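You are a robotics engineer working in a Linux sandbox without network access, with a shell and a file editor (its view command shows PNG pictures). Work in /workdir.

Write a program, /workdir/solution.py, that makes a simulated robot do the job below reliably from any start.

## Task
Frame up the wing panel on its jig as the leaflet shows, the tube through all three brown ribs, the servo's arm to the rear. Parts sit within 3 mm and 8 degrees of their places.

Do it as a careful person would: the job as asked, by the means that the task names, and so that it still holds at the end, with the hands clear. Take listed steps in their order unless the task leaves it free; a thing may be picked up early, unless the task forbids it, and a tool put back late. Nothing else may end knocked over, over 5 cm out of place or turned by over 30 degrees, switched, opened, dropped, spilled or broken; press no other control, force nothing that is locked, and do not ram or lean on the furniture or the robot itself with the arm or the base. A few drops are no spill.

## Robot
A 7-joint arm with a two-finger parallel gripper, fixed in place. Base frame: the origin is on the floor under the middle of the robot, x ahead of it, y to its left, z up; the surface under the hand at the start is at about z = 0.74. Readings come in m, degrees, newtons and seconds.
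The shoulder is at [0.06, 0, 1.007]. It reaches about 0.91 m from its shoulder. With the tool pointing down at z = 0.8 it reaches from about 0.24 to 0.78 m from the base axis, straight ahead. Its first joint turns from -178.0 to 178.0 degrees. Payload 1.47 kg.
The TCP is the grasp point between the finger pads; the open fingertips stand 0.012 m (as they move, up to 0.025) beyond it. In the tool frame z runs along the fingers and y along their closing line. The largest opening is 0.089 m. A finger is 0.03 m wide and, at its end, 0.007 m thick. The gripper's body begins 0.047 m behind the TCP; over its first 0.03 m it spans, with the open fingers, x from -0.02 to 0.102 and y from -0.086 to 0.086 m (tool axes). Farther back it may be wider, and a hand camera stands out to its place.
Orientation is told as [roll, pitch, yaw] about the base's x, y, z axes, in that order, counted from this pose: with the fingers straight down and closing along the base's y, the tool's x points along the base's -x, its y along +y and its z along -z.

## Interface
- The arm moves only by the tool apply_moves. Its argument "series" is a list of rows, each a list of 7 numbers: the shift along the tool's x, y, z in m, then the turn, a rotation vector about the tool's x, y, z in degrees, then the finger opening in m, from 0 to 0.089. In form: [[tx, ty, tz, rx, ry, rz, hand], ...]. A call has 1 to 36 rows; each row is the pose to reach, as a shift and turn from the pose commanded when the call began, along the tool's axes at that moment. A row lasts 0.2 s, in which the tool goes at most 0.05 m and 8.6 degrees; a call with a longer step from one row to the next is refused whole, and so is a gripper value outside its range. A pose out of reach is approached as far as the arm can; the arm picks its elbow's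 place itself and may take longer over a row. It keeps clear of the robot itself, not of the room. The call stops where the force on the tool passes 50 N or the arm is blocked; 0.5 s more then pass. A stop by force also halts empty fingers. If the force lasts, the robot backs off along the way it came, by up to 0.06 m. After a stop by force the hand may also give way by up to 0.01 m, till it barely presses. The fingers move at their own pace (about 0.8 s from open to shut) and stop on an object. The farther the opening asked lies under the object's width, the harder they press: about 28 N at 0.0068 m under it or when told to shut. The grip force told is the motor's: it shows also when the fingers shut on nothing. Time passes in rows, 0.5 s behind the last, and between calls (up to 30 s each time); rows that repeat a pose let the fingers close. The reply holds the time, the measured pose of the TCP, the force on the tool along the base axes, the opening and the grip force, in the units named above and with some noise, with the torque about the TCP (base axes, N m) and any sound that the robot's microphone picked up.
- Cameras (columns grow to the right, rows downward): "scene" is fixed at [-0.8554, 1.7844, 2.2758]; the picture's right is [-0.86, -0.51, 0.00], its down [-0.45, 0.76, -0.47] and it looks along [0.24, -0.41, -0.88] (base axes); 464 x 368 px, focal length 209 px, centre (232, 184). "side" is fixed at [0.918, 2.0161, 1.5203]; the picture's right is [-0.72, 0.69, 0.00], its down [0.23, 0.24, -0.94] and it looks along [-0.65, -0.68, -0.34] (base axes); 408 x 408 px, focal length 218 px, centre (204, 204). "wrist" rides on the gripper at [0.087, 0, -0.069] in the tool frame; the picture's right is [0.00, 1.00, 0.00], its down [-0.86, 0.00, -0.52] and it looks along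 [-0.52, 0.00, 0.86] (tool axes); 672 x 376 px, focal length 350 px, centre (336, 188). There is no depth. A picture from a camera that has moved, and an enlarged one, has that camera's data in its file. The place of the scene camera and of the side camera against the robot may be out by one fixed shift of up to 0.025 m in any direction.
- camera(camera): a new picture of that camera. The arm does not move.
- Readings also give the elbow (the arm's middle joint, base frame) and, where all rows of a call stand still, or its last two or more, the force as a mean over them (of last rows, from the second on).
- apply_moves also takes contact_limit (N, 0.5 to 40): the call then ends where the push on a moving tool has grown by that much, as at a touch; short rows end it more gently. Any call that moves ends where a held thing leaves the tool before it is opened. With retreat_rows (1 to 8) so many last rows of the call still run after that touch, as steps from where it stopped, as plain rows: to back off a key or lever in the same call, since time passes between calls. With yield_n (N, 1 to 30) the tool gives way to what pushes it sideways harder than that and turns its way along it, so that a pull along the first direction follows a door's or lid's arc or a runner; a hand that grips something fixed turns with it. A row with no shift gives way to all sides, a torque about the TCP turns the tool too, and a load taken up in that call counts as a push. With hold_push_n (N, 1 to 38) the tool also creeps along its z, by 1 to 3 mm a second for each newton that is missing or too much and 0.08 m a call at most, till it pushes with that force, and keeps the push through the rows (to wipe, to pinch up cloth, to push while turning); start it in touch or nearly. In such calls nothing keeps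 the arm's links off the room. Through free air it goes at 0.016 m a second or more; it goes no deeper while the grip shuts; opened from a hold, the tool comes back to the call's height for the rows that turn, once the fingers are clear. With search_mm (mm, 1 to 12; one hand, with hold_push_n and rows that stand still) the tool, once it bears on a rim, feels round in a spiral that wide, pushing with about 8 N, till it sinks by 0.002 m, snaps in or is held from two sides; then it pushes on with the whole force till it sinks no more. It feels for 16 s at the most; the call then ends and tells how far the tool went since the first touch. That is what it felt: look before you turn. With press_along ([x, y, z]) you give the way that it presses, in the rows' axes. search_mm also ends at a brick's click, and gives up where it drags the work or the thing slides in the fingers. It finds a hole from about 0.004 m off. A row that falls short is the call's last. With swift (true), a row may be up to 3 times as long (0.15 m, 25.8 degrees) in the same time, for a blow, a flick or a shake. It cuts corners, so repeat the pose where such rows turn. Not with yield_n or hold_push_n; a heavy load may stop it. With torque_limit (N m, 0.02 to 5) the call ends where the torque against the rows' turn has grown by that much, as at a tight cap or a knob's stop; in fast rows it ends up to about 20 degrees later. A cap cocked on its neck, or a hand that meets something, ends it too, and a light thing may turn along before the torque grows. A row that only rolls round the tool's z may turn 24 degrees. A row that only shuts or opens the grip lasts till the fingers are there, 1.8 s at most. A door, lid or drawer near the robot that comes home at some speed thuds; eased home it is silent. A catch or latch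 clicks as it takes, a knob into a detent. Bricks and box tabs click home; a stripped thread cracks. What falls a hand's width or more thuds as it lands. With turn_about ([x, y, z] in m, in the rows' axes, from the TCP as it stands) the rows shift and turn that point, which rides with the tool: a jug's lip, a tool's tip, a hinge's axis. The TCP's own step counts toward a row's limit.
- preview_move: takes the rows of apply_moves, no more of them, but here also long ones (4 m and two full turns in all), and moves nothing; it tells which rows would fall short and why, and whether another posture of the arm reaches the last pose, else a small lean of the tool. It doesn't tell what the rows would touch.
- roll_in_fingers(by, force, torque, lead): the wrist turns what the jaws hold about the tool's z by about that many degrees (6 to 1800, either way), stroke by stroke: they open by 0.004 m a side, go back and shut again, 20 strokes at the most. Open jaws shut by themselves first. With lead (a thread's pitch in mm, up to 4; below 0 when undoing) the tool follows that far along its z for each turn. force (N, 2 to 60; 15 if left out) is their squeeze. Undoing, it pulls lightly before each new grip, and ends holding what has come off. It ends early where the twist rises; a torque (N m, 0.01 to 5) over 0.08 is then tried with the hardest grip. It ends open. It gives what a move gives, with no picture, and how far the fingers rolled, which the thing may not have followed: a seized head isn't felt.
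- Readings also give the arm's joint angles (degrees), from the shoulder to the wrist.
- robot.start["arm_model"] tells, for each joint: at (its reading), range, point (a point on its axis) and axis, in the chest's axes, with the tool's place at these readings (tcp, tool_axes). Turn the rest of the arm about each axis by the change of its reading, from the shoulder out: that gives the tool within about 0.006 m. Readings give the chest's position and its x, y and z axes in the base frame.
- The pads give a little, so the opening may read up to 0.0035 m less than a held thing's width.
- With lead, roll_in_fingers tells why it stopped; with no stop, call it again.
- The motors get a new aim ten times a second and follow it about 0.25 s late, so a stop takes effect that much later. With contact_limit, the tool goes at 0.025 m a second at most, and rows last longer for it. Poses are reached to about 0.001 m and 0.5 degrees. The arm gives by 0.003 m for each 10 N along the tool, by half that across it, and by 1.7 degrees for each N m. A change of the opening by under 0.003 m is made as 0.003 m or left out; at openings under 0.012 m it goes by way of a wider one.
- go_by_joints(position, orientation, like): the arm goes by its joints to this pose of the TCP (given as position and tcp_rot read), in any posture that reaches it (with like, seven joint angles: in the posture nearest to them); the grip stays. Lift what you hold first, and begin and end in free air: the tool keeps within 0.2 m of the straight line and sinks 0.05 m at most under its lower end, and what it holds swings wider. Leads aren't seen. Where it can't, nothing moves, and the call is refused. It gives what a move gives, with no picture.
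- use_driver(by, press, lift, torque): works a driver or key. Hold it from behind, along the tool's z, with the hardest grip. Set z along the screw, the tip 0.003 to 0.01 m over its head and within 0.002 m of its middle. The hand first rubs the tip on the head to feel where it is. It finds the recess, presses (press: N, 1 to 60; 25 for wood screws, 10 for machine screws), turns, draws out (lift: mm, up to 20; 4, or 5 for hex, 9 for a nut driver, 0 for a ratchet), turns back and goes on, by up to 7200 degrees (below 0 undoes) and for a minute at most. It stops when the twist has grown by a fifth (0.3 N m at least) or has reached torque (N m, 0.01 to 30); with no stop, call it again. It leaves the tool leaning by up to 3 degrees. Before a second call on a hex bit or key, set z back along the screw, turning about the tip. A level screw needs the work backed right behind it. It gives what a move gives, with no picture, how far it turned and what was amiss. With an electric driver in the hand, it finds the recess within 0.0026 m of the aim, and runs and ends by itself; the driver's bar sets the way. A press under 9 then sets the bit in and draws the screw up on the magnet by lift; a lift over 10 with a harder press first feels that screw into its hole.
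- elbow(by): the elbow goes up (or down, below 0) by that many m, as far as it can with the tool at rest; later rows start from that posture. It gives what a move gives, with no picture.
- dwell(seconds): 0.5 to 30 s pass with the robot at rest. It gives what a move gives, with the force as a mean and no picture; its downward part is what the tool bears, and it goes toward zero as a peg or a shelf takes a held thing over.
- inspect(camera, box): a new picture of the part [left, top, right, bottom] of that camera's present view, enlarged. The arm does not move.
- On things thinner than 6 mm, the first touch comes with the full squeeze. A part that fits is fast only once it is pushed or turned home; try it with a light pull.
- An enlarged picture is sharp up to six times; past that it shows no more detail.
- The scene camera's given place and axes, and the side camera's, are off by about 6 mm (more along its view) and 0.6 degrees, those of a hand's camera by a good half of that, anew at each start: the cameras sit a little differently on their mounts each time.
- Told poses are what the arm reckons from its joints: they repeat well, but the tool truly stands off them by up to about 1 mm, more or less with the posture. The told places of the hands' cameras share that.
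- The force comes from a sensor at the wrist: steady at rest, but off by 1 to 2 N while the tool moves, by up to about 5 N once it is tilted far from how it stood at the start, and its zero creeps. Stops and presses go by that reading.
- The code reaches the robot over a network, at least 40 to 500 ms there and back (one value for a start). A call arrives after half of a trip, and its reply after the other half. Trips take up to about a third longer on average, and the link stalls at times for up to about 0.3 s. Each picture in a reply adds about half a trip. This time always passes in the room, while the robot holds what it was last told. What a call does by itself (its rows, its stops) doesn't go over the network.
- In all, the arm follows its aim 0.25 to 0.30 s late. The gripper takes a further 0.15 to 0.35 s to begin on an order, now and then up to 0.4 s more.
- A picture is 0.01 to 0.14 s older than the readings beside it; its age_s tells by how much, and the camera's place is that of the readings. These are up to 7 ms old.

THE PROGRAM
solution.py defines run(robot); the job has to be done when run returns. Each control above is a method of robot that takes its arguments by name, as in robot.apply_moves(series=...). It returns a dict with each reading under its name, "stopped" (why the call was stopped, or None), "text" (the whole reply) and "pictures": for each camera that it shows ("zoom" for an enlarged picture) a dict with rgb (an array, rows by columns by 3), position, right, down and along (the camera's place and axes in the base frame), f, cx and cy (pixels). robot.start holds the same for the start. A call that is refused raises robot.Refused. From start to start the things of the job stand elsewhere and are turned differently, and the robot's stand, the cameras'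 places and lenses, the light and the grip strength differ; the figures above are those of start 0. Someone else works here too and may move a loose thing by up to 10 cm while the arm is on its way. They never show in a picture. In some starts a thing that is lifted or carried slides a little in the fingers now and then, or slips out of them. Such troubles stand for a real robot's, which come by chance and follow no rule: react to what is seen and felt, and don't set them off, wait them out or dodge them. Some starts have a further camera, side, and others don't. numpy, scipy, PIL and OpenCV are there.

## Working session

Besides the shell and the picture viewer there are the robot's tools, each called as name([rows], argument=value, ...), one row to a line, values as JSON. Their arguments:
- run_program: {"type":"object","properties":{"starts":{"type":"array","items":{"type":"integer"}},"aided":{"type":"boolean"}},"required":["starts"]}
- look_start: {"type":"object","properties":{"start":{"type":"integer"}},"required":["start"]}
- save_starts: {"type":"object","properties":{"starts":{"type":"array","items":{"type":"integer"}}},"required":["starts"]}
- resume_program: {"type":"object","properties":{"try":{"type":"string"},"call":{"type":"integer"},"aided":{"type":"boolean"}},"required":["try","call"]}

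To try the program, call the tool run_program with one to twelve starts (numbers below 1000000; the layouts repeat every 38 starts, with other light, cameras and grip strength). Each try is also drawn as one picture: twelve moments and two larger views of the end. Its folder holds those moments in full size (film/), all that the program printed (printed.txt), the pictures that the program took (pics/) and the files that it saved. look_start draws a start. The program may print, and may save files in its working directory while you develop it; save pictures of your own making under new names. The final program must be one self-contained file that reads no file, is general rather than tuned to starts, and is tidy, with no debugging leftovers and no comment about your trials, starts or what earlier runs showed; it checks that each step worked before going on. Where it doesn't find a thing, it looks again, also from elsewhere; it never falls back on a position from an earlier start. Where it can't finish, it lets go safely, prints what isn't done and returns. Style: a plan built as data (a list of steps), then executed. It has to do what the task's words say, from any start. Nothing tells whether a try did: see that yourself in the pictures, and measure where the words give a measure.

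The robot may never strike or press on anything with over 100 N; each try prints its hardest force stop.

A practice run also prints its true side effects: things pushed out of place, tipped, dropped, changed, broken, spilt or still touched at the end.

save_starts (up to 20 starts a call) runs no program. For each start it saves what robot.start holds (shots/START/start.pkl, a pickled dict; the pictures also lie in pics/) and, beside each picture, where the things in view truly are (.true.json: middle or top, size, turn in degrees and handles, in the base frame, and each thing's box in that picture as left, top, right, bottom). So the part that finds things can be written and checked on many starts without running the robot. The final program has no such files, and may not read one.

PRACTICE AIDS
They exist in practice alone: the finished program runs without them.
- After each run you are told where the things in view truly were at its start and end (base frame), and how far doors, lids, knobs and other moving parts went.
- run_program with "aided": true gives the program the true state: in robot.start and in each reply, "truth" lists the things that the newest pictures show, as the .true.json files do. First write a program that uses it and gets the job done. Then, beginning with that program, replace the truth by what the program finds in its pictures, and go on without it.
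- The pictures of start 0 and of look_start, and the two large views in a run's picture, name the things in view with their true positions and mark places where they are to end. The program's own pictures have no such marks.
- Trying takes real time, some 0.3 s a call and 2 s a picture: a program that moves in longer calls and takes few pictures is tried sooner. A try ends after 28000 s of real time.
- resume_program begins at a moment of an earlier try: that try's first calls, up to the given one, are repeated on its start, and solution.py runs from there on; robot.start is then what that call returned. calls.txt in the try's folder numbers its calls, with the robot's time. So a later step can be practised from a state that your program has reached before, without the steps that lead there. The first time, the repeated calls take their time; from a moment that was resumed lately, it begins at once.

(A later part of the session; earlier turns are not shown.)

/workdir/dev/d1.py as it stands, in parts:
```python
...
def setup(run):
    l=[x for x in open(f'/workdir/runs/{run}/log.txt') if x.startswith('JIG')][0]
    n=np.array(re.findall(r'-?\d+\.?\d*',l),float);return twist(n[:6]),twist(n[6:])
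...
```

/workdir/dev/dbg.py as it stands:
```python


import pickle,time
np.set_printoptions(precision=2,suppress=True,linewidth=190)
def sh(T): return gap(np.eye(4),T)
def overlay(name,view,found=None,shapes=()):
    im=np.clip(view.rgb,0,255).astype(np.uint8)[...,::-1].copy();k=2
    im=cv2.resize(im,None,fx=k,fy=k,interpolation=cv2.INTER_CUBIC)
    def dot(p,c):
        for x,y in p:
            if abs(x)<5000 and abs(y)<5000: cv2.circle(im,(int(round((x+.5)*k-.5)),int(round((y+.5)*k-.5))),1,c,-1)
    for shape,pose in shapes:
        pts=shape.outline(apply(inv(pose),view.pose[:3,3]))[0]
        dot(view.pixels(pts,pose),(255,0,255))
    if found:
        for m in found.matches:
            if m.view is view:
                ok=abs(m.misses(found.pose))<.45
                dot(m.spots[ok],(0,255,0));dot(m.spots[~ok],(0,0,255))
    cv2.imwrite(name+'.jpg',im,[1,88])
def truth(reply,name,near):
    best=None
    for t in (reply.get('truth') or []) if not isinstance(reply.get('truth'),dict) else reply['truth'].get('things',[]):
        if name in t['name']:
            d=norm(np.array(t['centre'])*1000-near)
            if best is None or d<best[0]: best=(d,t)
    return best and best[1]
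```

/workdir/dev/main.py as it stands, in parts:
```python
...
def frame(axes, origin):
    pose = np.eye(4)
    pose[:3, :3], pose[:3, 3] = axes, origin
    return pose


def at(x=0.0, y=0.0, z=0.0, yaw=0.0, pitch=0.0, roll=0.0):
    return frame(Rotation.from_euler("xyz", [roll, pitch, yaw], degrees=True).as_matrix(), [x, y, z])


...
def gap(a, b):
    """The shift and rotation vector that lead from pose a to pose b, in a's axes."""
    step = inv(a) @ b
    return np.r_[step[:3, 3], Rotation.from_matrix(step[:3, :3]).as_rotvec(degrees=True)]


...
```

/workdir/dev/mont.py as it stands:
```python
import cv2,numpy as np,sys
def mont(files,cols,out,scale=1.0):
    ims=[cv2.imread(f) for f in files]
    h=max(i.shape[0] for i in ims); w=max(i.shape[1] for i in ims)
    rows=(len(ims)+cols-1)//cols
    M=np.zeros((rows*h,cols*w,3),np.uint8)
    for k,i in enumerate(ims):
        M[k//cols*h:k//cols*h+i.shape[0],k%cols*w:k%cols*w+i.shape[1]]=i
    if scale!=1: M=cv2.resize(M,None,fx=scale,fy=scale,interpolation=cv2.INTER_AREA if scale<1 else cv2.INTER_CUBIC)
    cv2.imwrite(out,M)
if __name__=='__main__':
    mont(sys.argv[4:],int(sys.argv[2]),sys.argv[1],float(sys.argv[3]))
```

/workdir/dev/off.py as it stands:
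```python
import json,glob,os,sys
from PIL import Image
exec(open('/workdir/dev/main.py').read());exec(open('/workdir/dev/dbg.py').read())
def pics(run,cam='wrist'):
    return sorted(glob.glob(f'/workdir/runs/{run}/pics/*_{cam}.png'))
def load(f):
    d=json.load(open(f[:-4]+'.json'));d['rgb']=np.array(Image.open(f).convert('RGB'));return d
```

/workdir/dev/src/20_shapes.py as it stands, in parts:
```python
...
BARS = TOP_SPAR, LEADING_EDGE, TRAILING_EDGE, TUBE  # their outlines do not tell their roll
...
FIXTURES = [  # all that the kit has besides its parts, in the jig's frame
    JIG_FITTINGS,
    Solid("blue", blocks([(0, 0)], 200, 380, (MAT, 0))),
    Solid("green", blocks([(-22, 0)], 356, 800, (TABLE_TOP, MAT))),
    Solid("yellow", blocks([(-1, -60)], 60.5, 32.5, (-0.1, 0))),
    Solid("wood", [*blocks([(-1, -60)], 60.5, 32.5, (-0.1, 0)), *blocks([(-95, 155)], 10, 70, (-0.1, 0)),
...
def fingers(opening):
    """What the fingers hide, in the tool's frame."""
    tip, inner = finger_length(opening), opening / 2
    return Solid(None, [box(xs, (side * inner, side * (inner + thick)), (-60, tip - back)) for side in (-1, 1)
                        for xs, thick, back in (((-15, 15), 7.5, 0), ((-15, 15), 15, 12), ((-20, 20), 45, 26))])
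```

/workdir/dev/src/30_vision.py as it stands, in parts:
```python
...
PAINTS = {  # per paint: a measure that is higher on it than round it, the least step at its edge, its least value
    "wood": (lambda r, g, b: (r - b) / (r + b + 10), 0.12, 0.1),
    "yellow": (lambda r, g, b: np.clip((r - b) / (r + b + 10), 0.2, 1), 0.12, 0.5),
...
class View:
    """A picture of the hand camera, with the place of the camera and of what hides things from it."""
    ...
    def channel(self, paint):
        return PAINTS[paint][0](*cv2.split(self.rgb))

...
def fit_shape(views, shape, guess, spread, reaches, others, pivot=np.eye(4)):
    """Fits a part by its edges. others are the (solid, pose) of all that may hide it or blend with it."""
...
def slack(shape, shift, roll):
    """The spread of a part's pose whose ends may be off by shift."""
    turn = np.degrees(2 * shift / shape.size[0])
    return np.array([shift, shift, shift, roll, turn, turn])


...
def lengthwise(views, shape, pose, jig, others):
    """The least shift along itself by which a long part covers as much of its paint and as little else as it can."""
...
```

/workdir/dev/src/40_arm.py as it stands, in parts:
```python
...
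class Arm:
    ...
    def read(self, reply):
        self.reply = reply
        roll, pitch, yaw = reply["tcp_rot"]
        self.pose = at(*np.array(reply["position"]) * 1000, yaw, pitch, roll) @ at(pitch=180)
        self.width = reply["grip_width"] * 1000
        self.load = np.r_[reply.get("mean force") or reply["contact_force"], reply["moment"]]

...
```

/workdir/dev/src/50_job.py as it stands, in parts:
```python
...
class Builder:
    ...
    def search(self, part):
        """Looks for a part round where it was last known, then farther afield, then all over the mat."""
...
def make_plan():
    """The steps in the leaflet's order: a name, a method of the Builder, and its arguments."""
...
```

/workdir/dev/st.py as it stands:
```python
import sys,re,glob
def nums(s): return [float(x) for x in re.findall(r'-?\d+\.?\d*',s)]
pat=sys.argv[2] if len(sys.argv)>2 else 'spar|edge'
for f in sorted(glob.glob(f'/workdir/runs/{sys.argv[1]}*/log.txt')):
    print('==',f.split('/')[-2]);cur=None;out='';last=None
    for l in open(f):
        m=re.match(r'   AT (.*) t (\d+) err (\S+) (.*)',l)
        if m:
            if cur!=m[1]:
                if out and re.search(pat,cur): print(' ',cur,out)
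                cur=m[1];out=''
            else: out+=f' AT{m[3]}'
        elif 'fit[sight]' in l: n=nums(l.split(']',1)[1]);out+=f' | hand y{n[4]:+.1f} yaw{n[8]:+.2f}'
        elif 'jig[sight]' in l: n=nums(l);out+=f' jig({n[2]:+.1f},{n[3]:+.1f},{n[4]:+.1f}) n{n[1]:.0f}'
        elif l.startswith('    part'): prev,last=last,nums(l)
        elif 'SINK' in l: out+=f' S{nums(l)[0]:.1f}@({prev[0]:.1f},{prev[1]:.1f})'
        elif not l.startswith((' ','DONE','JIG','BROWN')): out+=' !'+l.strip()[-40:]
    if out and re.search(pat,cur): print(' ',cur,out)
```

run_program(starts=[51,49,40,46,56,61], aided=true)

```text
start 51: the program ran to its end; ended at 384 s after 300 calls; force stops 0; side effects: none; picture: runs/024_start51/film.png
truly, at the start (base frame, m): tall slotted spar middle [0.6, -0.266, 0.757], turned 0.0 degrees; low slotted spar middle [0.6, -0.3, 0.755], turned 0.0 degrees; root rib middle [0.511, 0.298, 0.761], turned -90.0 degrees; root rib middle [0.676, 0.261, 0.761], turned -90.0 degrees; root rib middle [0.511, 0.187, 0.761], turned -90.0 degrees; wing rib middle [0.511, 0.335, 0.761], turned -90.0 degrees; wing rib middle [0.511, 0.261, 0.761], turned -90.0 degrees; wing rib middle [0.511, 0.224, 0.761], turned -90.0 degrees; wing rib middle [0.676, 0.335, 0.761], turned -90.0 degrees; wing rib middle [0.676, 0.298, 0.761], turned -90.0 degrees; wing rib middle [0.676, 0.224, 0.761], turned -90.0 degrees; carbon joiner tube middle [0.47, 0.07, 0.761], turned -90.0 degrees; servo mount middle [0.422, 0.017, 0.759], turned -170.0 degrees; wing servo middle [0.421, -0.231, 0.764], turned 175.0 degrees; carbon top spar middle [0.6, -0.334, 0.762], turned 0.0 degrees; leading edge strip middle [0.6, -0.368, 0.766], turned 0.0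 degrees
truly, at the end (base frame, m): tall slotted spar middle [0.583, -0.039, 0.769], turned -90.0 degrees; low slotted spar middle [0.653, -0.039, 0.767], turned -90.0 degrees; root rib middle [0.511, 0.298, 0.761], turned -90.0 degrees; root rib middle [0.676, 0.261, 0.761], turned -90.0 degrees; root rib middle [0.511, 0.187, 0.761], turned -90.0 degrees; wing rib middle [0.511, 0.335, 0.761], turned -90.0 degrees; wing rib middle [0.511, 0.261, 0.761], turned -90.0 degrees; wing rib middle [0.511, 0.224, 0.761], turned -90.0 degrees; wing rib middle [0.676, 0.335, 0.761], turned -90.0 degrees; wing rib middle [0.676, 0.298, 0.761], turned -90.0 degrees; wing rib middle [0.676, 0.224, 0.761], turned -90.0 degrees; carbon joiner tube middle [0.47, 0.07, 0.761], turned -90.0 degrees; servo mount middle [0.422, 0.017, 0.759], turned -170.0 degrees; wing servo middle [0.421, -0.231, 0.764], turned 175.0 degrees; carbon top spar middle [0.6, -0.334, 0.762], turned 0.0 degrees; leading edge strip middle [0.6, -0.368, 0.766], turned 0.0 degrees

start 49: the program ran to its end; ended at 294 s after 236 calls; force stops 0; side effects: none; picture: runs/024_start49/film.png
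truly, at the start (base frame, m): tall slotted spar middle [0.55, -0.366, 0.757], turned 0.0 degrees; low slotted spar middle [0.55, -0.4, 0.755], turned 0.0 degrees; root rib middle [0.461, 0.198, 0.761], turned -90.0 degrees; root rib middle [0.626, 0.161, 0.761], turned -90.0 degrees; root rib middle [0.461, 0.087, 0.761], turned -90.0 degrees; wing rib middle [0.461, 0.235, 0.761], turned -90.0 degrees; wing rib middle [0.461, 0.161, 0.761], turned -90.0 degrees; wing rib middle [0.461, 0.124, 0.761], turned -90.0 degrees; wing rib middle [0.626, 0.235, 0.761], turned -90.0 degrees; wing rib middle [0.626, 0.198, 0.761], turned -90.0 degrees; wing rib middle [0.626, 0.124, 0.761], turned -90.0 degrees; carbon joiner tube middle [0.42, -0.03, 0.761], turned -90.0 degrees; servo mount middle [0.389, -0.288, 0.759], turned 126.0 degrees; wing servo middle [0.376, -0.095, 0.764], turned 113.0 degrees; carbon top spar middle [0.55, -0.434, 0.762], turned 0.0 degrees; leading edge strip middle [0.55, -0.468, 0.766], turned 0.0 degrees
truly, at the end (base frame, m): tall slotted spar middle [0.534, -0.139, 0.769], turned -90.0 degrees; root rib middle [0.626, 0.161, 0.761], turned -90.0 degrees; root rib middle [0.461, 0.087, 0.761], turned -90.0 degrees; wing rib middle [0.461, 0.235, 0.761], turned -90.0 degrees; wing rib middle [0.461, 0.124, 0.761], turned -90.0 degrees; wing rib middle [0.626, 0.235, 0.761], turned -90.0 degrees; wing rib middle [0.626, 0.198, 0.761], turned -90.0 degrees; carbon joiner tube middle [0.42, -0.03, 0.761], turned -90.0 degrees; servo mount middle [0.418, -0.296, 0.759], turned 128.0 degrees; wing servo middle [0.376, -0.095, 0.764], turned 112.0 degrees; carbon top spar middle [0.55, -0.434, 0.762], turned 0.0 degrees; leading edge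 strip middle [0.55, -0.468, 0.766], turned 0.0 degrees; trailing edge strip middle [0.55, -0.514, 0.763], turned 0.0 degrees; green kit board middle [0.55, -0.14, 0.751], turned -90.0 degrees; wing jig middle [0.57, -0.139, 0.759], turned -90.0 degrees; wing panel leaflet middle [0.862, -0.212, 0.873], turned -95.0 degrees

start 40: the program ran to its end; ended at 279 s after 231 calls; force stops 0; side effects: none; picture: runs/024_start40/film.png
truly, at the start (base frame, m): tall slotted spar middle [0.65, -0.316, 0.757], turned 0.0 degrees; low slotted spar middle [0.65, -0.35, 0.755], turned 0.0 degrees; wing rib middle [0.726, 0.174, 0.761], turned -90.0 degrees; carbon joiner tube middle [0.52, 0.02, 0.761], turned -90.0 degrees; servo mount middle [0.476, -0.151, 0.759], turned -78.0 degrees; wing servo middle [0.499, -0.238, 0.764], turned 28.0 degrees; carbon top spar middle [0.65, -0.384, 0.762], turned 0.0 degrees; leading edge strip middle [0.65, -0.418, 0.766], turned 0.0 degrees; trailing edge strip middle [0.65, -0.464, 0.763], turned 0.0 degrees; green kit board middle [0.65, -0.09, 0.751], turned -90.0 degrees; wing jig middle [0.67, -0.09, 0.759], turned -90.0 degrees
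truly, at the end (base frame, m): tall slotted spar middle [0.634, -0.091, 0.769], turned -90.0 degrees; low slotted spar middle [0.704, -0.091, 0.767], turned -90.0 degrees; root rib middle [0.561, 0.137, 0.761], turned -90.0 degrees; wing rib middle [0.561, 0.174, 0.761], turned -90.0 degrees; carbon joiner tube middle [0.52, 0.02, 0.761], turned -90.0 degrees; servo mount middle [0.477, -0.151, 0.759], turned -78.0 degrees; wing servo middle [0.499, -0.239, 0.764], turned 28.0 degrees; carbon top spar middle [0.65, -0.384, 0.762], turned 0.0 degrees; leading edge strip middle [0.65, -0.418, 0.766], turned 0.0 degrees; trailing edge strip middle [0.65, -0.464, 0.763], turned 0.0 degrees; green kit board middle [0.65, -0.09, 0.751], turned -90.0 degrees; wing jig middle [0.67, -0.091, 0.759], turned -90.0 degrees

start 46: the program ran to its end; ended at 319 s after 213 calls; force stops 0; side effects: none; picture: runs/024_start46/film.png
truly, at the start (base frame, m): tall slotted spar middle [0.6, -0.316, 0.757], turned 0.0 degrees; low slotted spar middle [0.6, -0.35, 0.755], turned 0.0 degrees; root rib middle [0.511, 0.248, 0.761], turned -90.0 degrees; root rib middle [0.676, 0.211, 0.761], turned -90.0 degrees; root rib middle [0.511, 0.137, 0.761], turned -90.0 degrees; wing rib middle [0.511, 0.285, 0.761], turned -90.0 degrees; wing rib middle [0.511, 0.211, 0.761], turned -90.0 degrees; wing rib middle [0.511, 0.174, 0.761], turned -90.0 degrees; wing rib middle [0.676, 0.285, 0.761], turned -90.0 degrees; wing rib middle [0.676, 0.248, 0.761], turned -90.0 degrees; wing rib middle [0.676, 0.174, 0.761], turned -90.0 degrees; carbon joiner tube middle [0.47, 0.02, 0.761], turned -90.0 degrees; servo mount middle [0.456, -0.159, 0.759], turned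 -139.0 degrees; wing servo middle [0.461, -0.247, 0.764], turned 46.0 degrees; carbon top spar middle [0.6, -0.384, 0.762], turned 0.0 degrees; leading edge strip middle [0.6, -0.418, 0.766], turned 0.0 degrees
truly, at the end (base frame, m): tall slotted spar middle [0.584, -0.091, 0.769], turned -90.0 degrees; low slotted spar middle [0.654, -0.09, 0.767], turned -90.0 degrees; root rib middle [0.511, 0.248, 0.761], turned -90.0 degrees; root rib middle [0.676, 0.211, 0.761], turned -90.0 degrees; root rib middle [0.511, 0.137, 0.761], turned -90.0 degrees; wing rib middle [0.511, 0.285, 0.761], turned -90.0 degrees; wing rib middle [0.511, 0.174, 0.761], turned -90.0 degrees; wing rib middle [0.676, 0.285, 0.761], turned -90.0 degrees; wing rib middle [0.676, 0.248, 0.761], turned -90.0 degrees; carbon joiner tube middle [0.47, 0.02, 0.761], turned -90.0 degrees; servo mount middle [0.456, -0.159, 0.759], turned -139.0 degrees; wing servo middle [0.461, -0.247, 0.764], turned 46.0 degrees; carbon top spar middle [0.6, -0.384, 0.762], turned 0.0 degrees; leading edge strip middle [0.6, -0.418, 0.766], turned 0.0 degrees; trailing edge strip middle [0.6, -0.464, 0.763], turned 0.0 degrees; green kit board middle [0.6, -0.09, 0.751], turned -90.0 degrees
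truly, parts that move: teal mailer front wall turns from 90 (shut) to 0 (open) degrees: 0 at the start, 0 to 0 on the way, 0 at the end

start 56: the program ran to its end; ended at 278 s after 221 calls; force stops 0; side effects: none; picture: runs/024_start56/film.png
truly, at the start (base frame, m): tall slotted spar middle [0.65, -0.316, 0.757], turned 0.0 degrees; low slotted spar middle [0.65, -0.35, 0.755], turned 0.0 degrees; root rib middle [0.561, 0.248, 0.761], turned -90.0 degrees; root rib middle [0.726, 0.211, 0.761], turned -90.0 degrees; root rib middle [0.561, 0.137, 0.761], turned -90.0 degrees; wing rib middle [0.561, 0.285, 0.761], turned -90.0 degrees; wing rib middle [0.561, 0.211, 0.761], turned -90.0 degrees; wing rib middle [0.561, 0.174, 0.761], turned -90.0 degrees; wing rib middle [0.726, 0.285, 0.761], turned -90.0 degrees; wing rib middle [0.726, 0.248, 0.761], turned -90.0 degrees; wing rib middle [0.726, 0.174, 0.761], turned -90.0 degrees; carbon joiner tube middle [0.52, 0.02, 0.761], turned -90.0 degrees; servo mount middle [0.467, -0.142, 0.759], turned 155.0 degrees; wing servo middle [0.508, -0.272, 0.764], turned -128.0 degrees; carbon top spar middle [0.65, -0.384, 0.762], turned 0.0 degrees; leading edge strip middle [0.65, -0.418, 0.766], turned 0.0 degrees
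truly, at the end (base frame, m): tall slotted spar middle [0.634, -0.091, 0.769], turned -90.0 degrees; low slotted spar middle [0.704, -0.091, 0.767], turned -90.0 degrees; root rib middle [0.561, 0.248, 0.761], turned -90.0 degrees; root rib middle [0.726, 0.211, 0.761], turned -90.0 degrees; root rib middle [0.561, 0.137, 0.761], turned -90.0 degrees; wing rib middle [0.561, 0.285, 0.761], turned -90.0 degrees; wing rib middle [0.561, 0.211, 0.761], turned -90.0 degrees; wing rib middle [0.561, 0.174, 0.761], turned -90.0 degrees; wing rib middle [0.726, 0.285, 0.761], turned -90.0 degrees; wing rib middle [0.726, 0.248, 0.761], turned -90.0 degrees; wing rib middle [0.726, 0.174, 0.761], turned -90.0 degrees; carbon joiner tube middle [0.52, 0.02, 0.761], turned -90.0 degrees; servo mount middle [0.467, -0.142, 0.758], turned 155.0 degrees; wing servo middle [0.508, -0.272, 0.764], turned -128.0 degrees; carbon top spar middle [0.65, -0.384, 0.762], turned 0.0 degrees; leading edge strip middle [0.65, -0.418, 0.766], turned 0.0 degrees

start 61: the program ran to its end; ended at 454 s after 337 calls; force stops 0; side effects: none; picture: runs/024_start61/film.png
truly, at the start (base frame, m): tall slotted spar middle [0.65, -0.316, 0.757], turned 0.0 degrees; low slotted spar middle [0.65, -0.35, 0.755], turned 0.0 degrees; root rib middle [0.561, 0.248, 0.761], turned -90.0 degrees; root rib middle [0.726, 0.211, 0.761], turned -90.0 degrees; root rib middle [0.561, 0.137, 0.761], turned -90.0 degrees; wing rib middle [0.561, 0.285, 0.761], turned -90.0 degrees; wing rib middle [0.561, 0.211, 0.761], turned -90.0 degrees; wing rib middle [0.561, 0.174, 0.761], turned -90.0 degrees; wing rib middle [0.726, 0.285, 0.761], turned -90.0 degrees; wing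 rib middle [0.726, 0.248, 0.761], turned -90.0 degrees; wing rib middle [0.726, 0.174, 0.761], turned -90.0 degrees; carbon joiner tube middle [0.52, 0.02, 0.761], turned -90.0 degrees; servo mount middle [0.478, -0.127, 0.759], turned -80.0 degrees; wing servo middle [0.534, -0.228, 0.764], turned 135.0 degrees; carbon top spar middle [0.65, -0.384, 0.762], turned 0.0 degrees; leading edge strip middle [0.65, -0.418, 0.766], turned 0.0 degrees
truly, at the end (base frame, m): tall slotted spar middle [0.634, -0.09, 0.769], turned -90.0 degrees; low slotted spar middle [0.704, -0.089, 0.767], turned -90.0 degrees; root rib middle [0.561, 0.248, 0.761], turned -90.0 degrees; root rib middle [0.726, 0.211, 0.761], turned -90.0 degrees; root rib middle [0.561, 0.137, 0.761], turned -90.0 degrees; wing rib middle [0.561, 0.285, 0.761], turned -90.0 degrees; wing rib middle [0.561, 0.211, 0.761], turned -90.0 degrees; wing rib middle [0.561, 0.174, 0.761], turned -90.0 degrees; wing rib middle [0.726, 0.285, 0.761], turned -90.0 degrees; wing rib middle [0.726, 0.248, 0.761], turned -90.0 degrees; wing rib middle [0.726, 0.174, 0.761], turned -90.0 degrees; carbon joiner tube middle [0.52, 0.02, 0.761], turned -90.0 degrees; servo mount middle [0.479, -0.127, 0.759], turned -80.0 degrees; wing servo middle [0.534, -0.228, 0.764], turned 135.0 degrees; carbon top spar middle [0.65, -0.384, 0.762], turned 0.0 degrees; leading edge strip middle [0.65, -0.418, 0.766], turned 0.0 degrees
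low spar: it is not between the fingers
```

```bash
cd /workdir/runs; python3 ../dev/st.py 024 ; grep -h ENDS 024*/log.txt; grep -v 'part  ' 024_start61/log.txt | sed -n '14,70p' | cut -c1-150
```

```text
== 024_start40
  tall spar  AT227.0 | hand y-0.4 yaw-0.08 jig(-0.0,+0.1,-0.4) n344 S5.6@(-35.9,0.1) S0.2@(-37.7,-1.6) AT0.5
  low spar  AT265.5 | hand y-0.4 yaw-0.10 jig(-0.1,-0.4,-0.4) n295 S5.8@(33.7,-0.4) S0.8@(32.7,-1.1) AT0.6
== 024_start46
  tall spar  AT226.8 | hand y-0.4 yaw-0.02 jig(-0.0,-0.1,-0.2) n333 S5.5@(-36.1,-0.0) S0.3@(-37.1,-1.1) AT0.8
  low spar  AT265.5 | hand y-0.3 yaw-0.08 jig(+0.1,-0.1,-0.3) n314 S0.7@(33.3,-0.6) AT0.5
== 024_start49
  tall spar  AT226.9 | hand y-0.5 yaw-0.08 jig(+0.2,+0.1,-0.2) n372 S4.2@(-34.9,0.4) S0.3@(-35.8,2.3) AT0.7
  low spar  AT266.3 | hand y-0.5 yaw-0.07 jig(+0.1,+0.7,-0.3) n312 S4.7@(33.9,0.1) S0.4@(33.8,2.7) AT0.6
== 024_start51
  tall spar  AT226.8 | hand y-0.7 yaw+0.03 jig(+0.1,-0.2,-0.1) n362 S4.3@(-34.6,-0.4) S0.3@(-35.7,2.9) AT0.7
  low spar  AT266.0 | hand y-0.8 yaw-0.03 jig(-0.3,-0.0,+0.1) n301 S4.8@(34.3,-0.4) S0.7@(33.9,3.3) AT0.6
== 024_start56
  tall spar  AT227.0 | hand y+0.2 yaw+0.10 jig(-0.0,+0.0,-0.2) n380 S4.9@(-36.0,-0.1) S0.1@(-37.0,-2.0) AT0.6
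  low spar  AT265.2 | hand y+0.1 yaw+0.13 jig(-0.2,-0.4,-0.4) n305 S5.8@(34.2,0.3) S0.9@(33.1,-2.1) AT0.3
== 024_start61
  tall spar  AT226.6 | hand y+0.6 yaw-0.03 jig(+0.2,+0.1,-0.1) n370 S5.8@(-35.2,-0.0) S0.6@(-35.9,-2.5) AT0.4
  low spar  AT265.7 !low spar: it is not between the fingers AT43.7 | hand y+0.6 yaw-0.01 jig(+0.0,+0.0,-0.2) n324 S4.5@(34.7,0.3) S-0.0@(35.1,8.2) AT1.0
 ENDS [(0, 1), (-3, 4), (3, -2), (-8, 9), (8, -7), (-50, 51), (50, -49), (120, -119)]
 ENDS [(0, 85), (-3, 88), (3, 82), (-8, 93), (8, 77), (-50, 135), (50, 35), (120, -35)]
 ENDS [(0, 0), (-3, 3), (3, -1), (-8, 8), (8, -6), (-50, 50), (50, -48), (120, -118)]
 ENDS [(0, -162), (-3, -159), (3, -165), (-8, -154), (8, -170), (-50, -112), (50, -212), (120, -117)]
 ENDS [(0, 0), (-3, 2), (3, -3), (-8, 7), (8, -8), (-50, 49), (50, -50), (120, -120)]
 ENDS [(0, 1), (-3, 4), (3, -2), (-8, 9), (8, -7), (-50, 51), (50, -49), (120, -119)]
 ENDS [(0, -201), (-3, -198), (3, 79), (-8, -193), (8, 74), (-50, -151), (50, 190), (120, 120)]
 ENDS [(0, 0), (-3, 3), (3, -2), (-8, 8), (8, -7), (-50, 50), (50, -49), (120, -119)]
 ENDS [(0, 228), (-3, 228), (3, 225), (-8, 228), (8, 220), (-50, -223), (50, 228), (120, 218)]
 ENDS [(0, 0), (-3, 2), (3, -2), (-8, 7), (8, -7), (-50, 49), (50, -49), (120, -119)]
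 ENDS [(0, 1), (-3, 4), (3, -2), (-8, 9), (8, -7), (-50, 51), (50, -49), (120, -119)]
 ENDS [(0, -203), (-3, -200), (3, -206), (-8, -195), (8, -211), (-50, -153), (50, 196), (120, 227)]
 ENDS [(0, 215), (-3, 218), (3, 212), (-8, 223), (8, 207), (-50, 218), (50, 165), (120, 95)]
 ENDS [(0, -228), (-3, -228), (3, -228), (-8, -228), (8, 228), (-50, -224), (50, 228), (120, 227)]
 ENDS [(0, 0), (-3, 2), (3, -3), (-8, 7), (8, -8), (-50, 49), (50, -50), (120, -120)]
 ENDS [(0, 1), (-3, 4), (3, -2), (-8, 9), (8, -7), (-50, 51), (50, -49), (120, -119)]
 ENDS [(0, 81), (-3, 84), (3, 78), (-8, 89), (8, 73), (-50, 131), (50, 31), (120, -39)]
 ENDS [(0, 1), (-3, 4), (3, -2), (-8, 9), (8, -7), (-50, 51), (50, -49), (120, -119)]
 ENDS [(0, 2), (-3, 5), (3, 0), (-8, 10), (8, -5), (-50, 52), (50, -47), (120, -117)]
 ENDS [(0, 0), (-3, 2), (3, -3), (-8, 7), (8, -8), (-50, 49), (50, -50), (120, -120)]
 ENDS [(0, 1), (-3, 4), (3, -2), (-8, 9), (8, -7), (-50, 51), (50, -49), (120, -119)]
 ENDS [(0, 0), (-3, 2), (3, -2), (-8, 7), (8, -7), (-50, 49), (50, -49), (120, -119)]
 ENDS [(0, 0), (-3, 3), (3, -2), (-8, 8), (8, -7), (-50, 50), (50, -49), (120, -119)]
 ENDS [(0, 0), (-3, 3), (3, 0), (-8, 8), (8, -5), (-50, 50), (50, -47), (120, -117)]
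 ENDS [(0, 0), (-3, 2), (3, -2), (-8, 7), (8, -7), (-50, 49), (50, -49), (120, -119)]
 ENDS [(0, 2), (-3, 5), (3, -1), (-8, 10), (8, -6), (-50, 52), (50, -48), (120, -118)]
 ENDS [(0, 0), (-3, 3), (3, -2), (-8, 8), (8, -7), (-50, 50), (50, -7), (120, -77)]
 ENDS [(0, 1), (-3, 4), (3, -2), (-8, 9), (8, -7), (-50, 51), (50, -49), (120, -119)]
 ENDS [(0, 1), (-3, 4), (3, 0), (-8, 9), (8, -5), (-50, 51), (50, -47), (120, -117)]
 ENDS [(0, 0), (-3, 2), (3, -3), (-8, 7), (8, -8), (-50, 49), (50, -50), (120, -120)]
    part c [-36.46   0.57  12.15] F [ 0.16  0.09 -0.31  0.    0.05 -0.01] w 2.9 
   SINK 5.8
   SINK 0.6
   fit[measure] n29 0.95 379 [-0.02 -0.2   0.27  0.53  0.11  0.  ] T-m [-0.1 -1.7  0. ] yaw -90.0 tilt 0
   AT tall spar t 135 err 0.4 [-36.13   0.19   0.31   0.51   0.19 -90.  ] [-0.19 -0.13  0.31  0.51  0.19  0.  ]
DONE tall spar t 135 real 207
   fit[measure] n33 0.95 496 [ 0.06  0.23  0.72  0.16 -0.09 -0.03] T-m [-0.1 -0.8 -0.6] yaw 0.0 tilt 0
   AT low spar t 147 err 265.3 [ -20.04 -259.47  -11.11    0.14   -0.02   -0.06] 
 ENDS [(0, 0), (-3, 3), (3, -2), (-8, 8), (8, -7), (-50, 50), (50, -7), (120, -77)]
   fit[measure] n41 0.96 507 [-0.22 -0.15 -0.85  0.1  -0.13  0.03] T-m [ 0.2 -0.9  0.1] yaw 0.0 tilt 0
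   AT low spar t 168 err 265.7 [ -20.09 -259.85  -11.1     0.04   -0.09   -0.09] 
   GRASP [-20.   0.   3.] yaw 0 (0, 14)
   fit[take] n42 1.00 553 [ 0.   -0.02  0.02 -0.    0.01  0.05] T-m [ 0.2 -0.9  0.1] yaw 0.0 tilt 0
    tips c [ -40.   -260.07   -4.25] F [-0.26  0.22  0.35 -0.04 -0.07  0.  ] w 14.8 
    tips c [ -40.2  -259.67  -10.25] F [-0.16  0.32  0.45 -0.05 -0.06  0.  ] w 14.8 
low spar: it is not between the fingers
   fit[measure] n46 0.43 165 [ 8.09 -5.77 -8.59 -2.72 -0.58 -0.98] T-m [  4.6   3.  -22.8] yaw -87.0 tilt 2
   fit[search] 0.89 2103 [ 51.94 -38.72   4.95  -0.06   1.54 -87.34]
   fit[search] 0.89 1902 [ 47.87  47.91   7.16  -0.12   1.47 -87.32]
   fit[search] 0.81 1931 [ 53.59 -74.34   3.98  -0.06   1.56 -87.34]
   fit[search] 0.90 2267 [ 48.14  40.8    6.91  -0.31   1.47 -87.32]
   fit[search] 0.73 1286 [ 40.71  33.92  -1.51 -42.74   1.25 -87.25]
   fit[search] 0.81 1434 [ 57.07  -2.59  26.41 143.24   1.51 -87.34]
   fit[search] 0.77 1406 [ 58.76 -35.68  25.39 142.26   1.55 -87.34]
   fit[search] 0.79 1395 [ 43.5  -22.49  -2.67 -42.49   1.32 -87.27]
   fit[search] 0.53 967 [ 43.99   9.24   2.47 -39.87  -1.76 -86.2 ]
   fit[measure] n54 0.72 325 [-0.01 -0.03  0.01  0.09 -0.11  0.05] T-m [  1.7 -46.2  -1.7] yaw -87.0 tilt 2
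   AT low spar t 223 err 43.7 [ 47.97  41.02   6.65  -0.36   1.39 -87.33] 
   fit[measure] n62 0.93 398 [-0.01 -0.18 -0.86  0.3   0.07 -0.03] T-m [ 0.1 -8.3  0.1] yaw -87.0 tilt 2
   GRASP [-20.   0.   3.] yaw 0 (0, 14)
   fit[take] n63 1.00 603 [ 0.01 -0.02  0.02 -0.    0.01 -0.04] T-m [ 0.1 -8.3  0.1] yaw -87.0 tilt 2
    tips c [48.99 23.1  14.16] F [ 0.14  0.32  0.65 -0.05  0.    0.  ] w 14.8 
    tips c [48.37 22.88  7.76] F [-0.16  0.52  0.05 -0.09 -0.04  0.01] w 14.8 
   fit[sight] n64 1.00 211 [ 0.    0.63  0.   -0.   -0.   -0.01] T-m [-0.1 -8.9 -0.5] yaw -90.0 tilt 0
   jig[sight] 0.92 324 [ 0.03  0.03 -0.21 -0.02  0.01 -0.  ]
    part c [34.32  0.27 14.55] F [0.1  0.11 0.14 0.   0.   0.  ] w 2.9 
    part c [34.19 -0.88 11.41] F [ 0.13 -0.06 -0.05  0.    0.04  0.  ] w 2.9 
   SINK 4.5
   SINK -0.0
   fit[measure] n68 0.94 379 [-0.01  0.57  0.86 -0.03  0.1   0.12] T-m [-0.8  0.4 -0.4] yaw -90.0 tilt 0
   AT low spar t 381 err 1.0 [ 34.2   -0.67   0.72  -0.16   0.11 -89.97] [ 0.67  0.2   0.72 -0.16  0.11  0.03]
DONE low spar t 381 real 750
   fit[measure] n72 1.00 255 [ 0.12  0.4   0.41 -0.   -0.17  0.02] T-m [-0.1 -1.  -0.8] yaw 0.0 tilt 0
   AT trailing edge t 395 err 385.6 [ -21.38 -374.32   -1.51    0.     -0.16   -0.09] 
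 ENDS [(0, 1), (-3, 4), (3, -2), (-8, 9), (8, -7), (-50, 51), (50, -49), (120, -119)]
   fit[measure] n80 0.96 258 [ 0.1   0.7  -0.23  0.    0.01  0.07] T-m [-0.1 -1.3  0.4] yaw 0.0 tilt 0
   AT leading edge t 416 err 332.2 [ -20.59 -328.23   -1.96   -0.      0.06   -0.02] 
 ENDS [(0, 1), (-3, 4), (3, 0), (-8, 9), (8, -5), (-50, 51), (50, -47), (120, -117)]
   fit[measure] n88 0.92 238 [ 0.44  0.44 -0.27  0.    0.38 -0.01] T-m [-0.5 -1.   0.4] yaw 0.0 tilt 0
   AT top spar t 437 err 295.7 [ -20.23 -294.5    -1.79   -0.04    0.45   -0.11] 
 ENDS [(0, 0), (-3, 2), (3, -3), (-8, 7), (8, -8), (-50, 49), (50, -50), (120, -120)]
```

```bash
cd /workdir/dev; grep -n "JIG\|ENDS\|fit.measure" ../runs/024_start49/log.txt | cut -c1-100; cat > e2.py <<'E'
exec(open('d1.py').read().split("if __name__")[0])
run='024_start49';J,M=setup(run);fs=pics(run);print(len(fs))
l=[x for x in open(f'/workdir/runs/{run}/log.txt') if x.startswith('JIG')][0];B=np.array(re.findall(r'-?\d+\.?\d*',l),float)[-3:]
tiles=[]
for f in fs[-16:-12]:
    v=View(load(f),B,M)
    im=np.uint8(v.rgb.clip(0,255))[...,::-1]
    ch=v.channel('wood');tiles.append(np.hstack([im,cv2.applyColorMap(np.uint8(np.clip((ch+.2)/.6,0,1)*255),cv2.COLORMAP_JET)*(1-0.5*(ch>0.1))[...,None]]))
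cv2.imwrite('/tmp/m.png',np.vstack(tiles))
E
python3 e2.py
```

```text
1:JIG [ 569.14 -141.    761.05   -0.02    0.1    -0.  ] [-1.11  1.32  1.96  0.63 -0.14  0.2 ] [0.91 
2:   fit[measure] n14 0.97 647 [ 0.3   0.15  0.51  0.1  -0.08 -0.02] T-m [ 0.6  0.9 -0.7] yaw 0.0 ti
4: ENDS [(0, 1), (-3, 4), (3, -2), (-8, 9), (8, -7), (-50, 51), (50, -49), (120, -119)]
5:   fit[measure] n22 0.97 650 [ 0.12  0.14 -0.37 -0.05  0.02  0.05] T-m [ 0.6  0.8 -0.5] yaw 0.0 ti
35:   fit[measure] n28 0.92 353 [-0.02 -0.11  0.55 -0.11  0.18 -0.09] T-m [ 0.7  1.9 -0.4] yaw -90.0
38:   fit[measure] n32 0.92 456 [ 0.2   0.3   0.36  0.52  0.01 -0.02] T-m [ 0.7  0.8 -0.5] yaw 0.0 t
40: ENDS [(0, -203), (-3, -200), (3, -206), (-8, -195), (8, -211), (-50, -153), (50, 196), (120, 227
41:   fit[measure] n40 0.95 467 [-0.04  0.7  -0.62 -0.19 -0.18 -0.03] T-m [ 0.9  0.8 -0.5] yaw 0.0 t
80:   fit[measure] n46 0.95 364 [-0.01  0.05  0.9   1.23  0.07  0.05] T-m [ 0.8  1.3 -0.6] yaw -90.0
83:   fit[measure] n50 0.69 174 [ 0.09  0.07  0.03  0.   -0.11 -0.03] T-m [ 0.8  0.9 -0.7] yaw 0.0 t
85: ENDS [(0, 215), (-3, 218), (3, 212), (-8, 223), (8, 207), (-50, 218), (50, 165), (120, 95)]
86:   fit[measure] n58 0.96 248 [ 0.22  0.22  0.48 -0.   -0.23 -0.04] T-m [ 0.7  0.8 -0.7] yaw 0.0 t
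88: ENDS [(0, -228), (-3, -228), (3, -228), (-8, -228), (8, 228), (-50, -224), (50, 228), (120, 227)
89:   fit[measure] n66 0.86 211 [ 0.41  0.19 -0.01  0.   -0.08  0.03] T-m [ 0.5  0.8 -0.2] yaw 0.0 t
91: ENDS [(0, 0), (-3, 2), (3, -3), (-8, 7), (8, -8), (-50, 49), (50, -50), (120, -120)]
71[ WARN:0@0.861] global loadsave.cpp:1063 imwrite_ Unsupported depth image for selected encoder is fallbacked to CV_8U.
```

View /tmp/m.png

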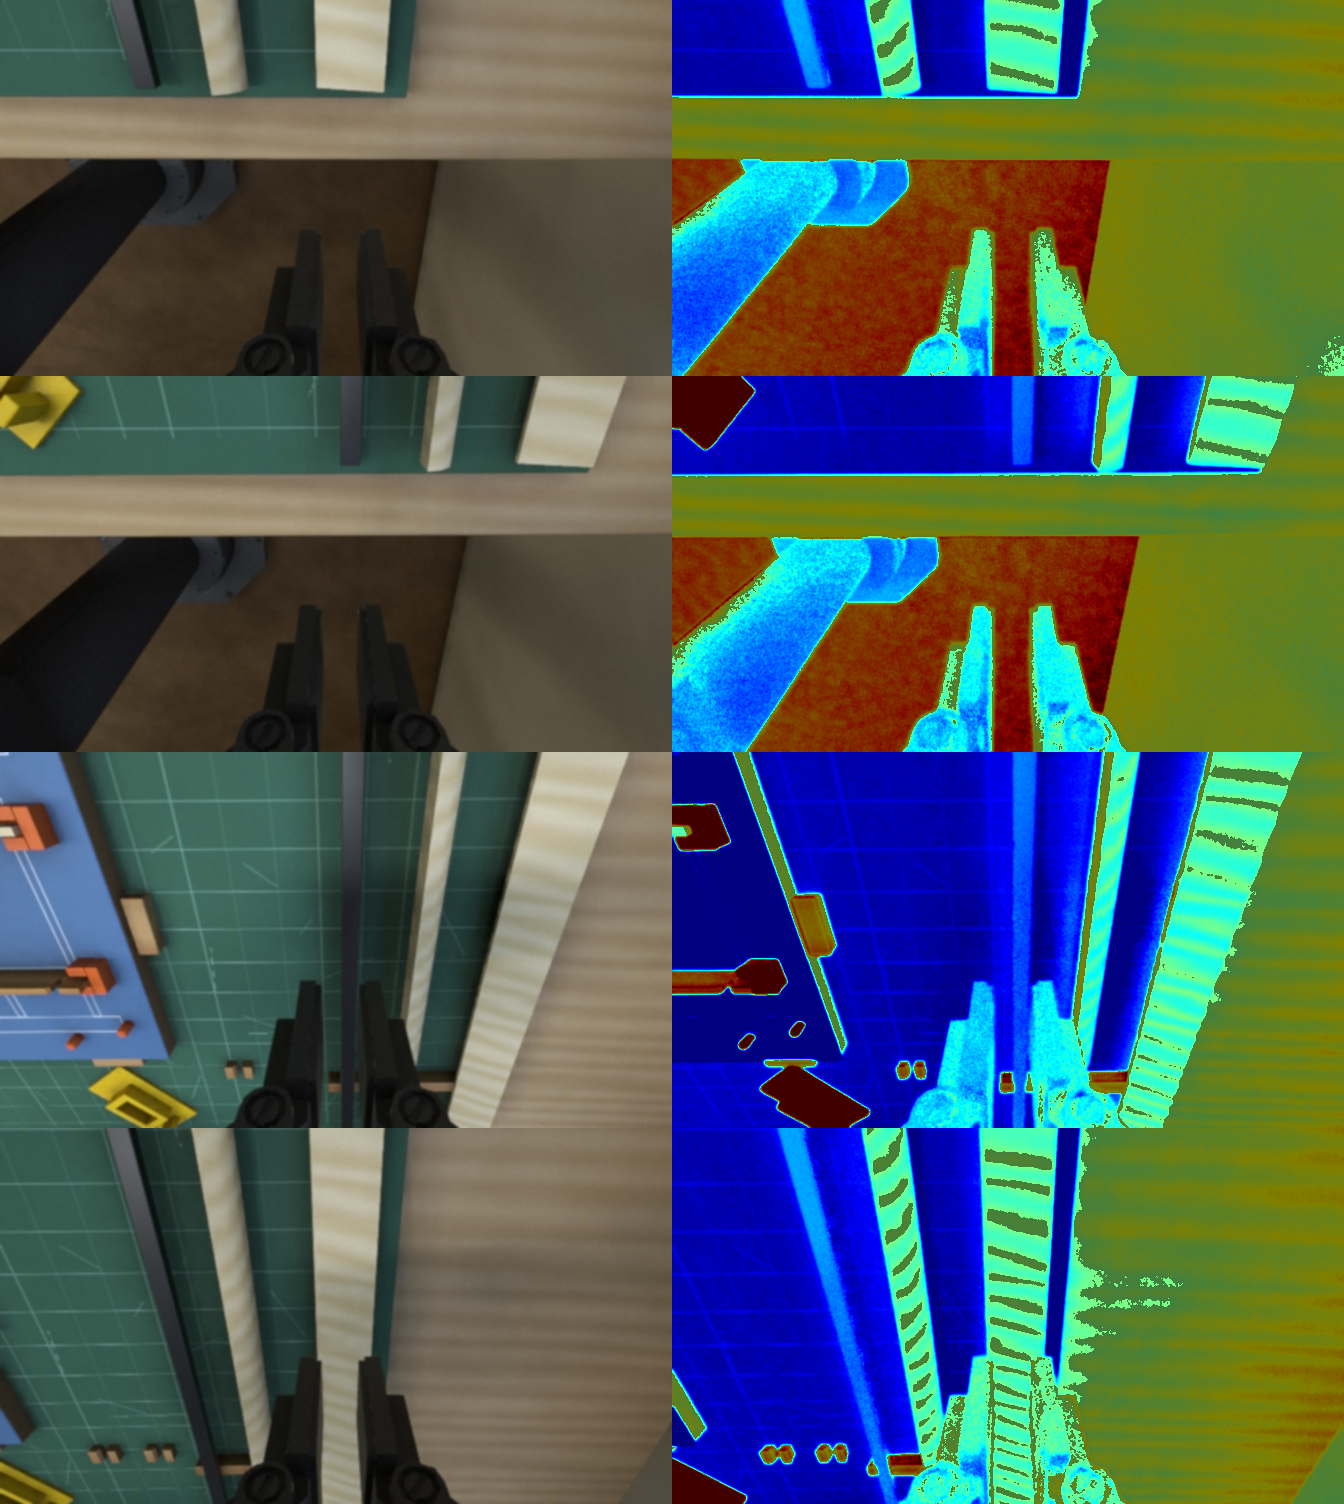

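```bash
cd /workdir/dev; sed -i 's|"wood": (lambda r, g, b: (r - b) / (r + b + 10), 0.12, 0.1),|"wood": (lambda r, g, b: (r - b + 0.3 * (r - 90).clip(0)) / (r + b + 10), 0.12, 0.07),|' src/30_vision.py; ./build.sh dbg.py trace.py; cat > e3.py <<'E'
exec(open('d1.py').read().split("if __name__")[0])
plan=make_plan();parts={a[0].name:a[0] for _,_,a in plan if a}
for s in (40,46,49,51,56,61):
    run=f'024_start{s}';J,M=setup(run);fs=pics(run);L=open(f'/workdir/runs/{run}/log.txt').read().split('\n')
    B=np.array(re.findall(r'-?\d+\.?\d*',L[0]),float)[-3:]
    for i,l in enumerate(L):
        if 'ENDS' in l:
            n=int(re.search(r' n(\d+)',L[i-2])[1]);p=parts[re.search('AT (.*) t ',L[i-1])[1]]
            vs=[View(load(f),B,M) for f in fs[n+1:n+5]]
            seat=at(87,0,-69)
            for v in vs:
                tool=v.told@inv(frame(np.array([[0,1,0],[-.857,0,-.515],[-.515,0,.857]]).T,(87,0,-69)));v.screens=[(fingers(14),tool)]
            others=[(f,J) for f in FIXTURES]+[(q.shape,J@q.home) for q in parts.values() if q is not p and q.home is not None and q.shape in BARS]
            pose=J@p.home
            f=fit_shape([View(load(x),B,M) for x in fs[n-3:n-1]],p.shape,pose,slack(p.shape,2.5,.01),(4,2,1,.7),others,at(*p.shape.middle))
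            print(s,p.name,[int(lengthwise(vs,p.shape,pose@at(k),J,others))+k for k in (0,-3,3,-8,8,-50,50,120)],'%.2f'%f.share,gap(pose,f.pose))
E
python3 e3.py
```

```text
built
40 tall spar [0, -2, 1, -2, 1, -2, 1, 1] 0.96 [ 0.04  0.05  0.09  0.   -0.15  0.01]
40 low spar [0, -1, 1, -1, 1, -1, 1, 1] 0.95 [ 0.01 -0.49  0.22  0.   -0.17 -0.19]
40 trailing edge [0, 0, 1, 0, 1, 0, 1, 1] 0.99 [ 0.11 -0.36  0.02 -0.   -0.01 -0.06]
40 leading edge [0, -1, 1, -1, 1, -1, 1, 1] 0.91 [ 0.39 -0.15  0.14  0.    0.07 -0.03]
40 top spar [0, -1, 0, -1, 0, -1, 0, 0] 0.95 [ 0.06 -0.44 -0.67 -0.    0.1  -0.14]
46 tall spar [0, -1, 2, -1, 2, -1, 2, 2] 0.96 [-0.02 -0.24  0.04  0.   -0.21 -0.07]
46 low spar [0, -1, 2, -1, 2, -1, 2, 2] 0.95 [ 0.31  0.35  0.29  0.   -0.11  0.11]
46 trailing edge [0, -1, 2, -1, 2, -1, 2, 2] 1.00 [ 0.06 -0.17 -0.16 -0.    0.01  0.02]
46 leading edge [0, 0, 1, 0, 1, 0, 1, 1] 0.96 [ 0.26  0.07  0.2   0.   -0.04  0.01]
46 top spar [0, -1, 1, -1, 1, -1, 1, 1] 0.93 [ 0.23  0.23 -0.44  0.    0.08  0.07]
49 tall spar [0, -1, 2, -1, 2, -1, 2, 2] 0.99 [ 0.28  0.06  0.66  0.   -0.23 -0.06]
49 low spar [0, -1, 1, -1, 1, -1, 1, 1] 0.94 [ 0.2   0.03  0.81  0.   -0.15 -0.1 ]
49 trailing edge [0, -1, 2, -1, 2, -1, 2, 2] 0.99 [ 0.04  0.09 -0.31  0.   -0.01 -0.03]
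49 leading edge [0, 0, 2, 0, 2, 0, 2, 2] 0.89 [ 0.19  0.39 -0.23 -0.   -0.01  0.01]
49 top spar [0, 0, 1, 0, 1, 0, 1, 1] 0.93 [ 0.39  0.19 -0.47 -0.    0.08  0.02]
51 tall spar [0, -1, 2, -1, 2, -1, 2, 2] 0.94 [ 0.3   0.45  0.23  0.   -0.21 -0.  ]
51 low spar [0, -1, 1, -1, 1, -1, 1, 1] 0.93 [ 0.32  0.26  0.31  0.   -0.16 -0.  ]
51 trailing edge [0, -1, 2, -1, 2, -1, 2, 2] 0.99 [ 0.18  0.39 -0.53  0.    0.02  0.01]
51 leading edge [0, -1, 2, -1, 2, -1, 2, 2] 0.91 [ 0.17  0.31 -0.37  0.   -0.02 -0.04]
51 top spar [0, 0, 0, 0, 0, 0, 0, 0] 0.86 [ 0.31  0.   -0.75 -0.    0.03 -0.14]
56 tall spar [0, -1, 2, -1, 2, -1, 2, 2] 0.97 [-0.02  0.5   0.21  0.   -0.24  0.03]
56 low spar [0, -1, 0, -1, 0, -1, 0, 0] 0.96 [-0.19  0.34 -0.15  0.   -0.27 -0.01]
56 trailing edge [0, -1, 1, -1, 1, -1, 1, 1] 0.99 [-0.02  0.25 -0.3  -0.   -0.08 -0.04]
56 leading edge [0, -1, 1, -1, 1, -1, 1, 1] 0.84 [ 0.03  0.27 -0.58  0.   -0.02 -0.06]
56 top spar [0, -1, 1, -1, 1, -1, 1, 1] 0.96 [ 0.07  0.67 -0.91  0.    0.17  0.11]
61 tall spar [0, -1, 2, -1, 2, -1, 2, 2] 0.95 [-0.1   0.41  0.26  0.   -0.15 -0.  ]
61 low spar [0, -1, 1, -1, 1, -1, 1, 1] 0.96 [ 0.08  0.06  0.89  0.   -0.17 -0.09]
61 trailing edge [0, -1, 2, -1, 2, -1, 2, 2] 0.99 [ 0.13  0.43 -0.12 -0.    0.02  0.03]
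61 leading edge [0, 0, 2, 0, 2, 0, 2, 2] 0.87 [ 0.14  0.34 -0.17  0.    0.01 -0.04]
61 top spar [0, 0, 1, 0, 1, 0, 1, 1] 0.89 [ 0.46  0.05 -0.12  0.    0.33 -0.13]
```

```bash
cd /workdir; python3 - <<'E'
import json,glob
for s in (9,28):
    T={}
    for f in glob.glob(f'shots/{s}/pics/*.true.json'):
        t=json.load(open(f));t=t if isinstance(t,list) else t.get('things')
        for x in t: T[x['name']]=x
    for k,x in T.items():
        if 'servo' in k or 'tube' in k or 'jig' in k: print(s,{a:b for a,b in x.items() if a!='box'})
E
ls runs/018_start28; grep -n "servo" runs/018_start28/log.txt | head; python3 dev/mont.py /tmp/m.png 2 1 $(ls runs/018_start28/pics/*_wrist.png | sed -n '14,19p')
```

```text
9 {'name': 'carbon joiner tube', 'centre': [0.42, 0.12, 0.761], 'size': [0.15, 0.008, 0.008], 'yaw': -90.0, 'tilt': 0, 'foot_top_z': [0.757, 0.765]}
9 {'name': 'servo mount', 'centre': [0.382, 0.037, 0.759], 'size': [0.035, 0.063, 0.02], 'yaw': 2.0, 'tilt': 0, 'foot_top_z': [0.749, 0.769]}
9 {'name': 'wing jig', 'centre': [0.57, 0.01, 0.759], 'size': [0.38, 0.2, 0.021], 'yaw': -90.0, 'tilt': 0, 'foot_top_z': [0.749, 0.77]}
28 {'name': 'carbon joiner tube', 'centre': [0.42, 0.02, 0.761], 'size': [0.15, 0.008, 0.008], 'yaw': -90.0, 'tilt': 0, 'foot_top_z': [0.757, 0.765]}
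28 {'name': 'servo mount', 'centre': [0.398, -0.242, 0.759], 'size': [0.035, 0.063, 0.02], 'yaw': -153.0, 'tilt': 0, 'foot_top_z': [0.749, 0.769]}
28 {'name': 'wing jig', 'centre': [0.57, -0.09, 0.759], 'size': [0.38, 0.2, 0.021], 'yaw': -90.0, 'tilt': 0, 'foot_top_z': [0.749, 0.77]}
calls.txt
film
film.png
pics
printed.txt
solution.pygrep: runs/018_start28/log.txt: No such file or directory
Traceback (most recent call last):
  File "/workdir/dev/mont.py", line 12, in <module>
    mont(sys.argv[4:],int(sys.argv[2]),sys.argv[1],float(sys.argv[3]))
    ~~~~^^^^^^^^^^^^^^^^^^^^^^^^^^^^^^^^^^^^^^^^^^^^^^^^^^^^^^^^^^^^^^
  File "/workdir/dev/mont.py", line 4, in mont
    h=max(i.shape[0] for i in ims); w=max(i.shape[1] for i in ims)
ValueError: max() iterable argument is empty
```

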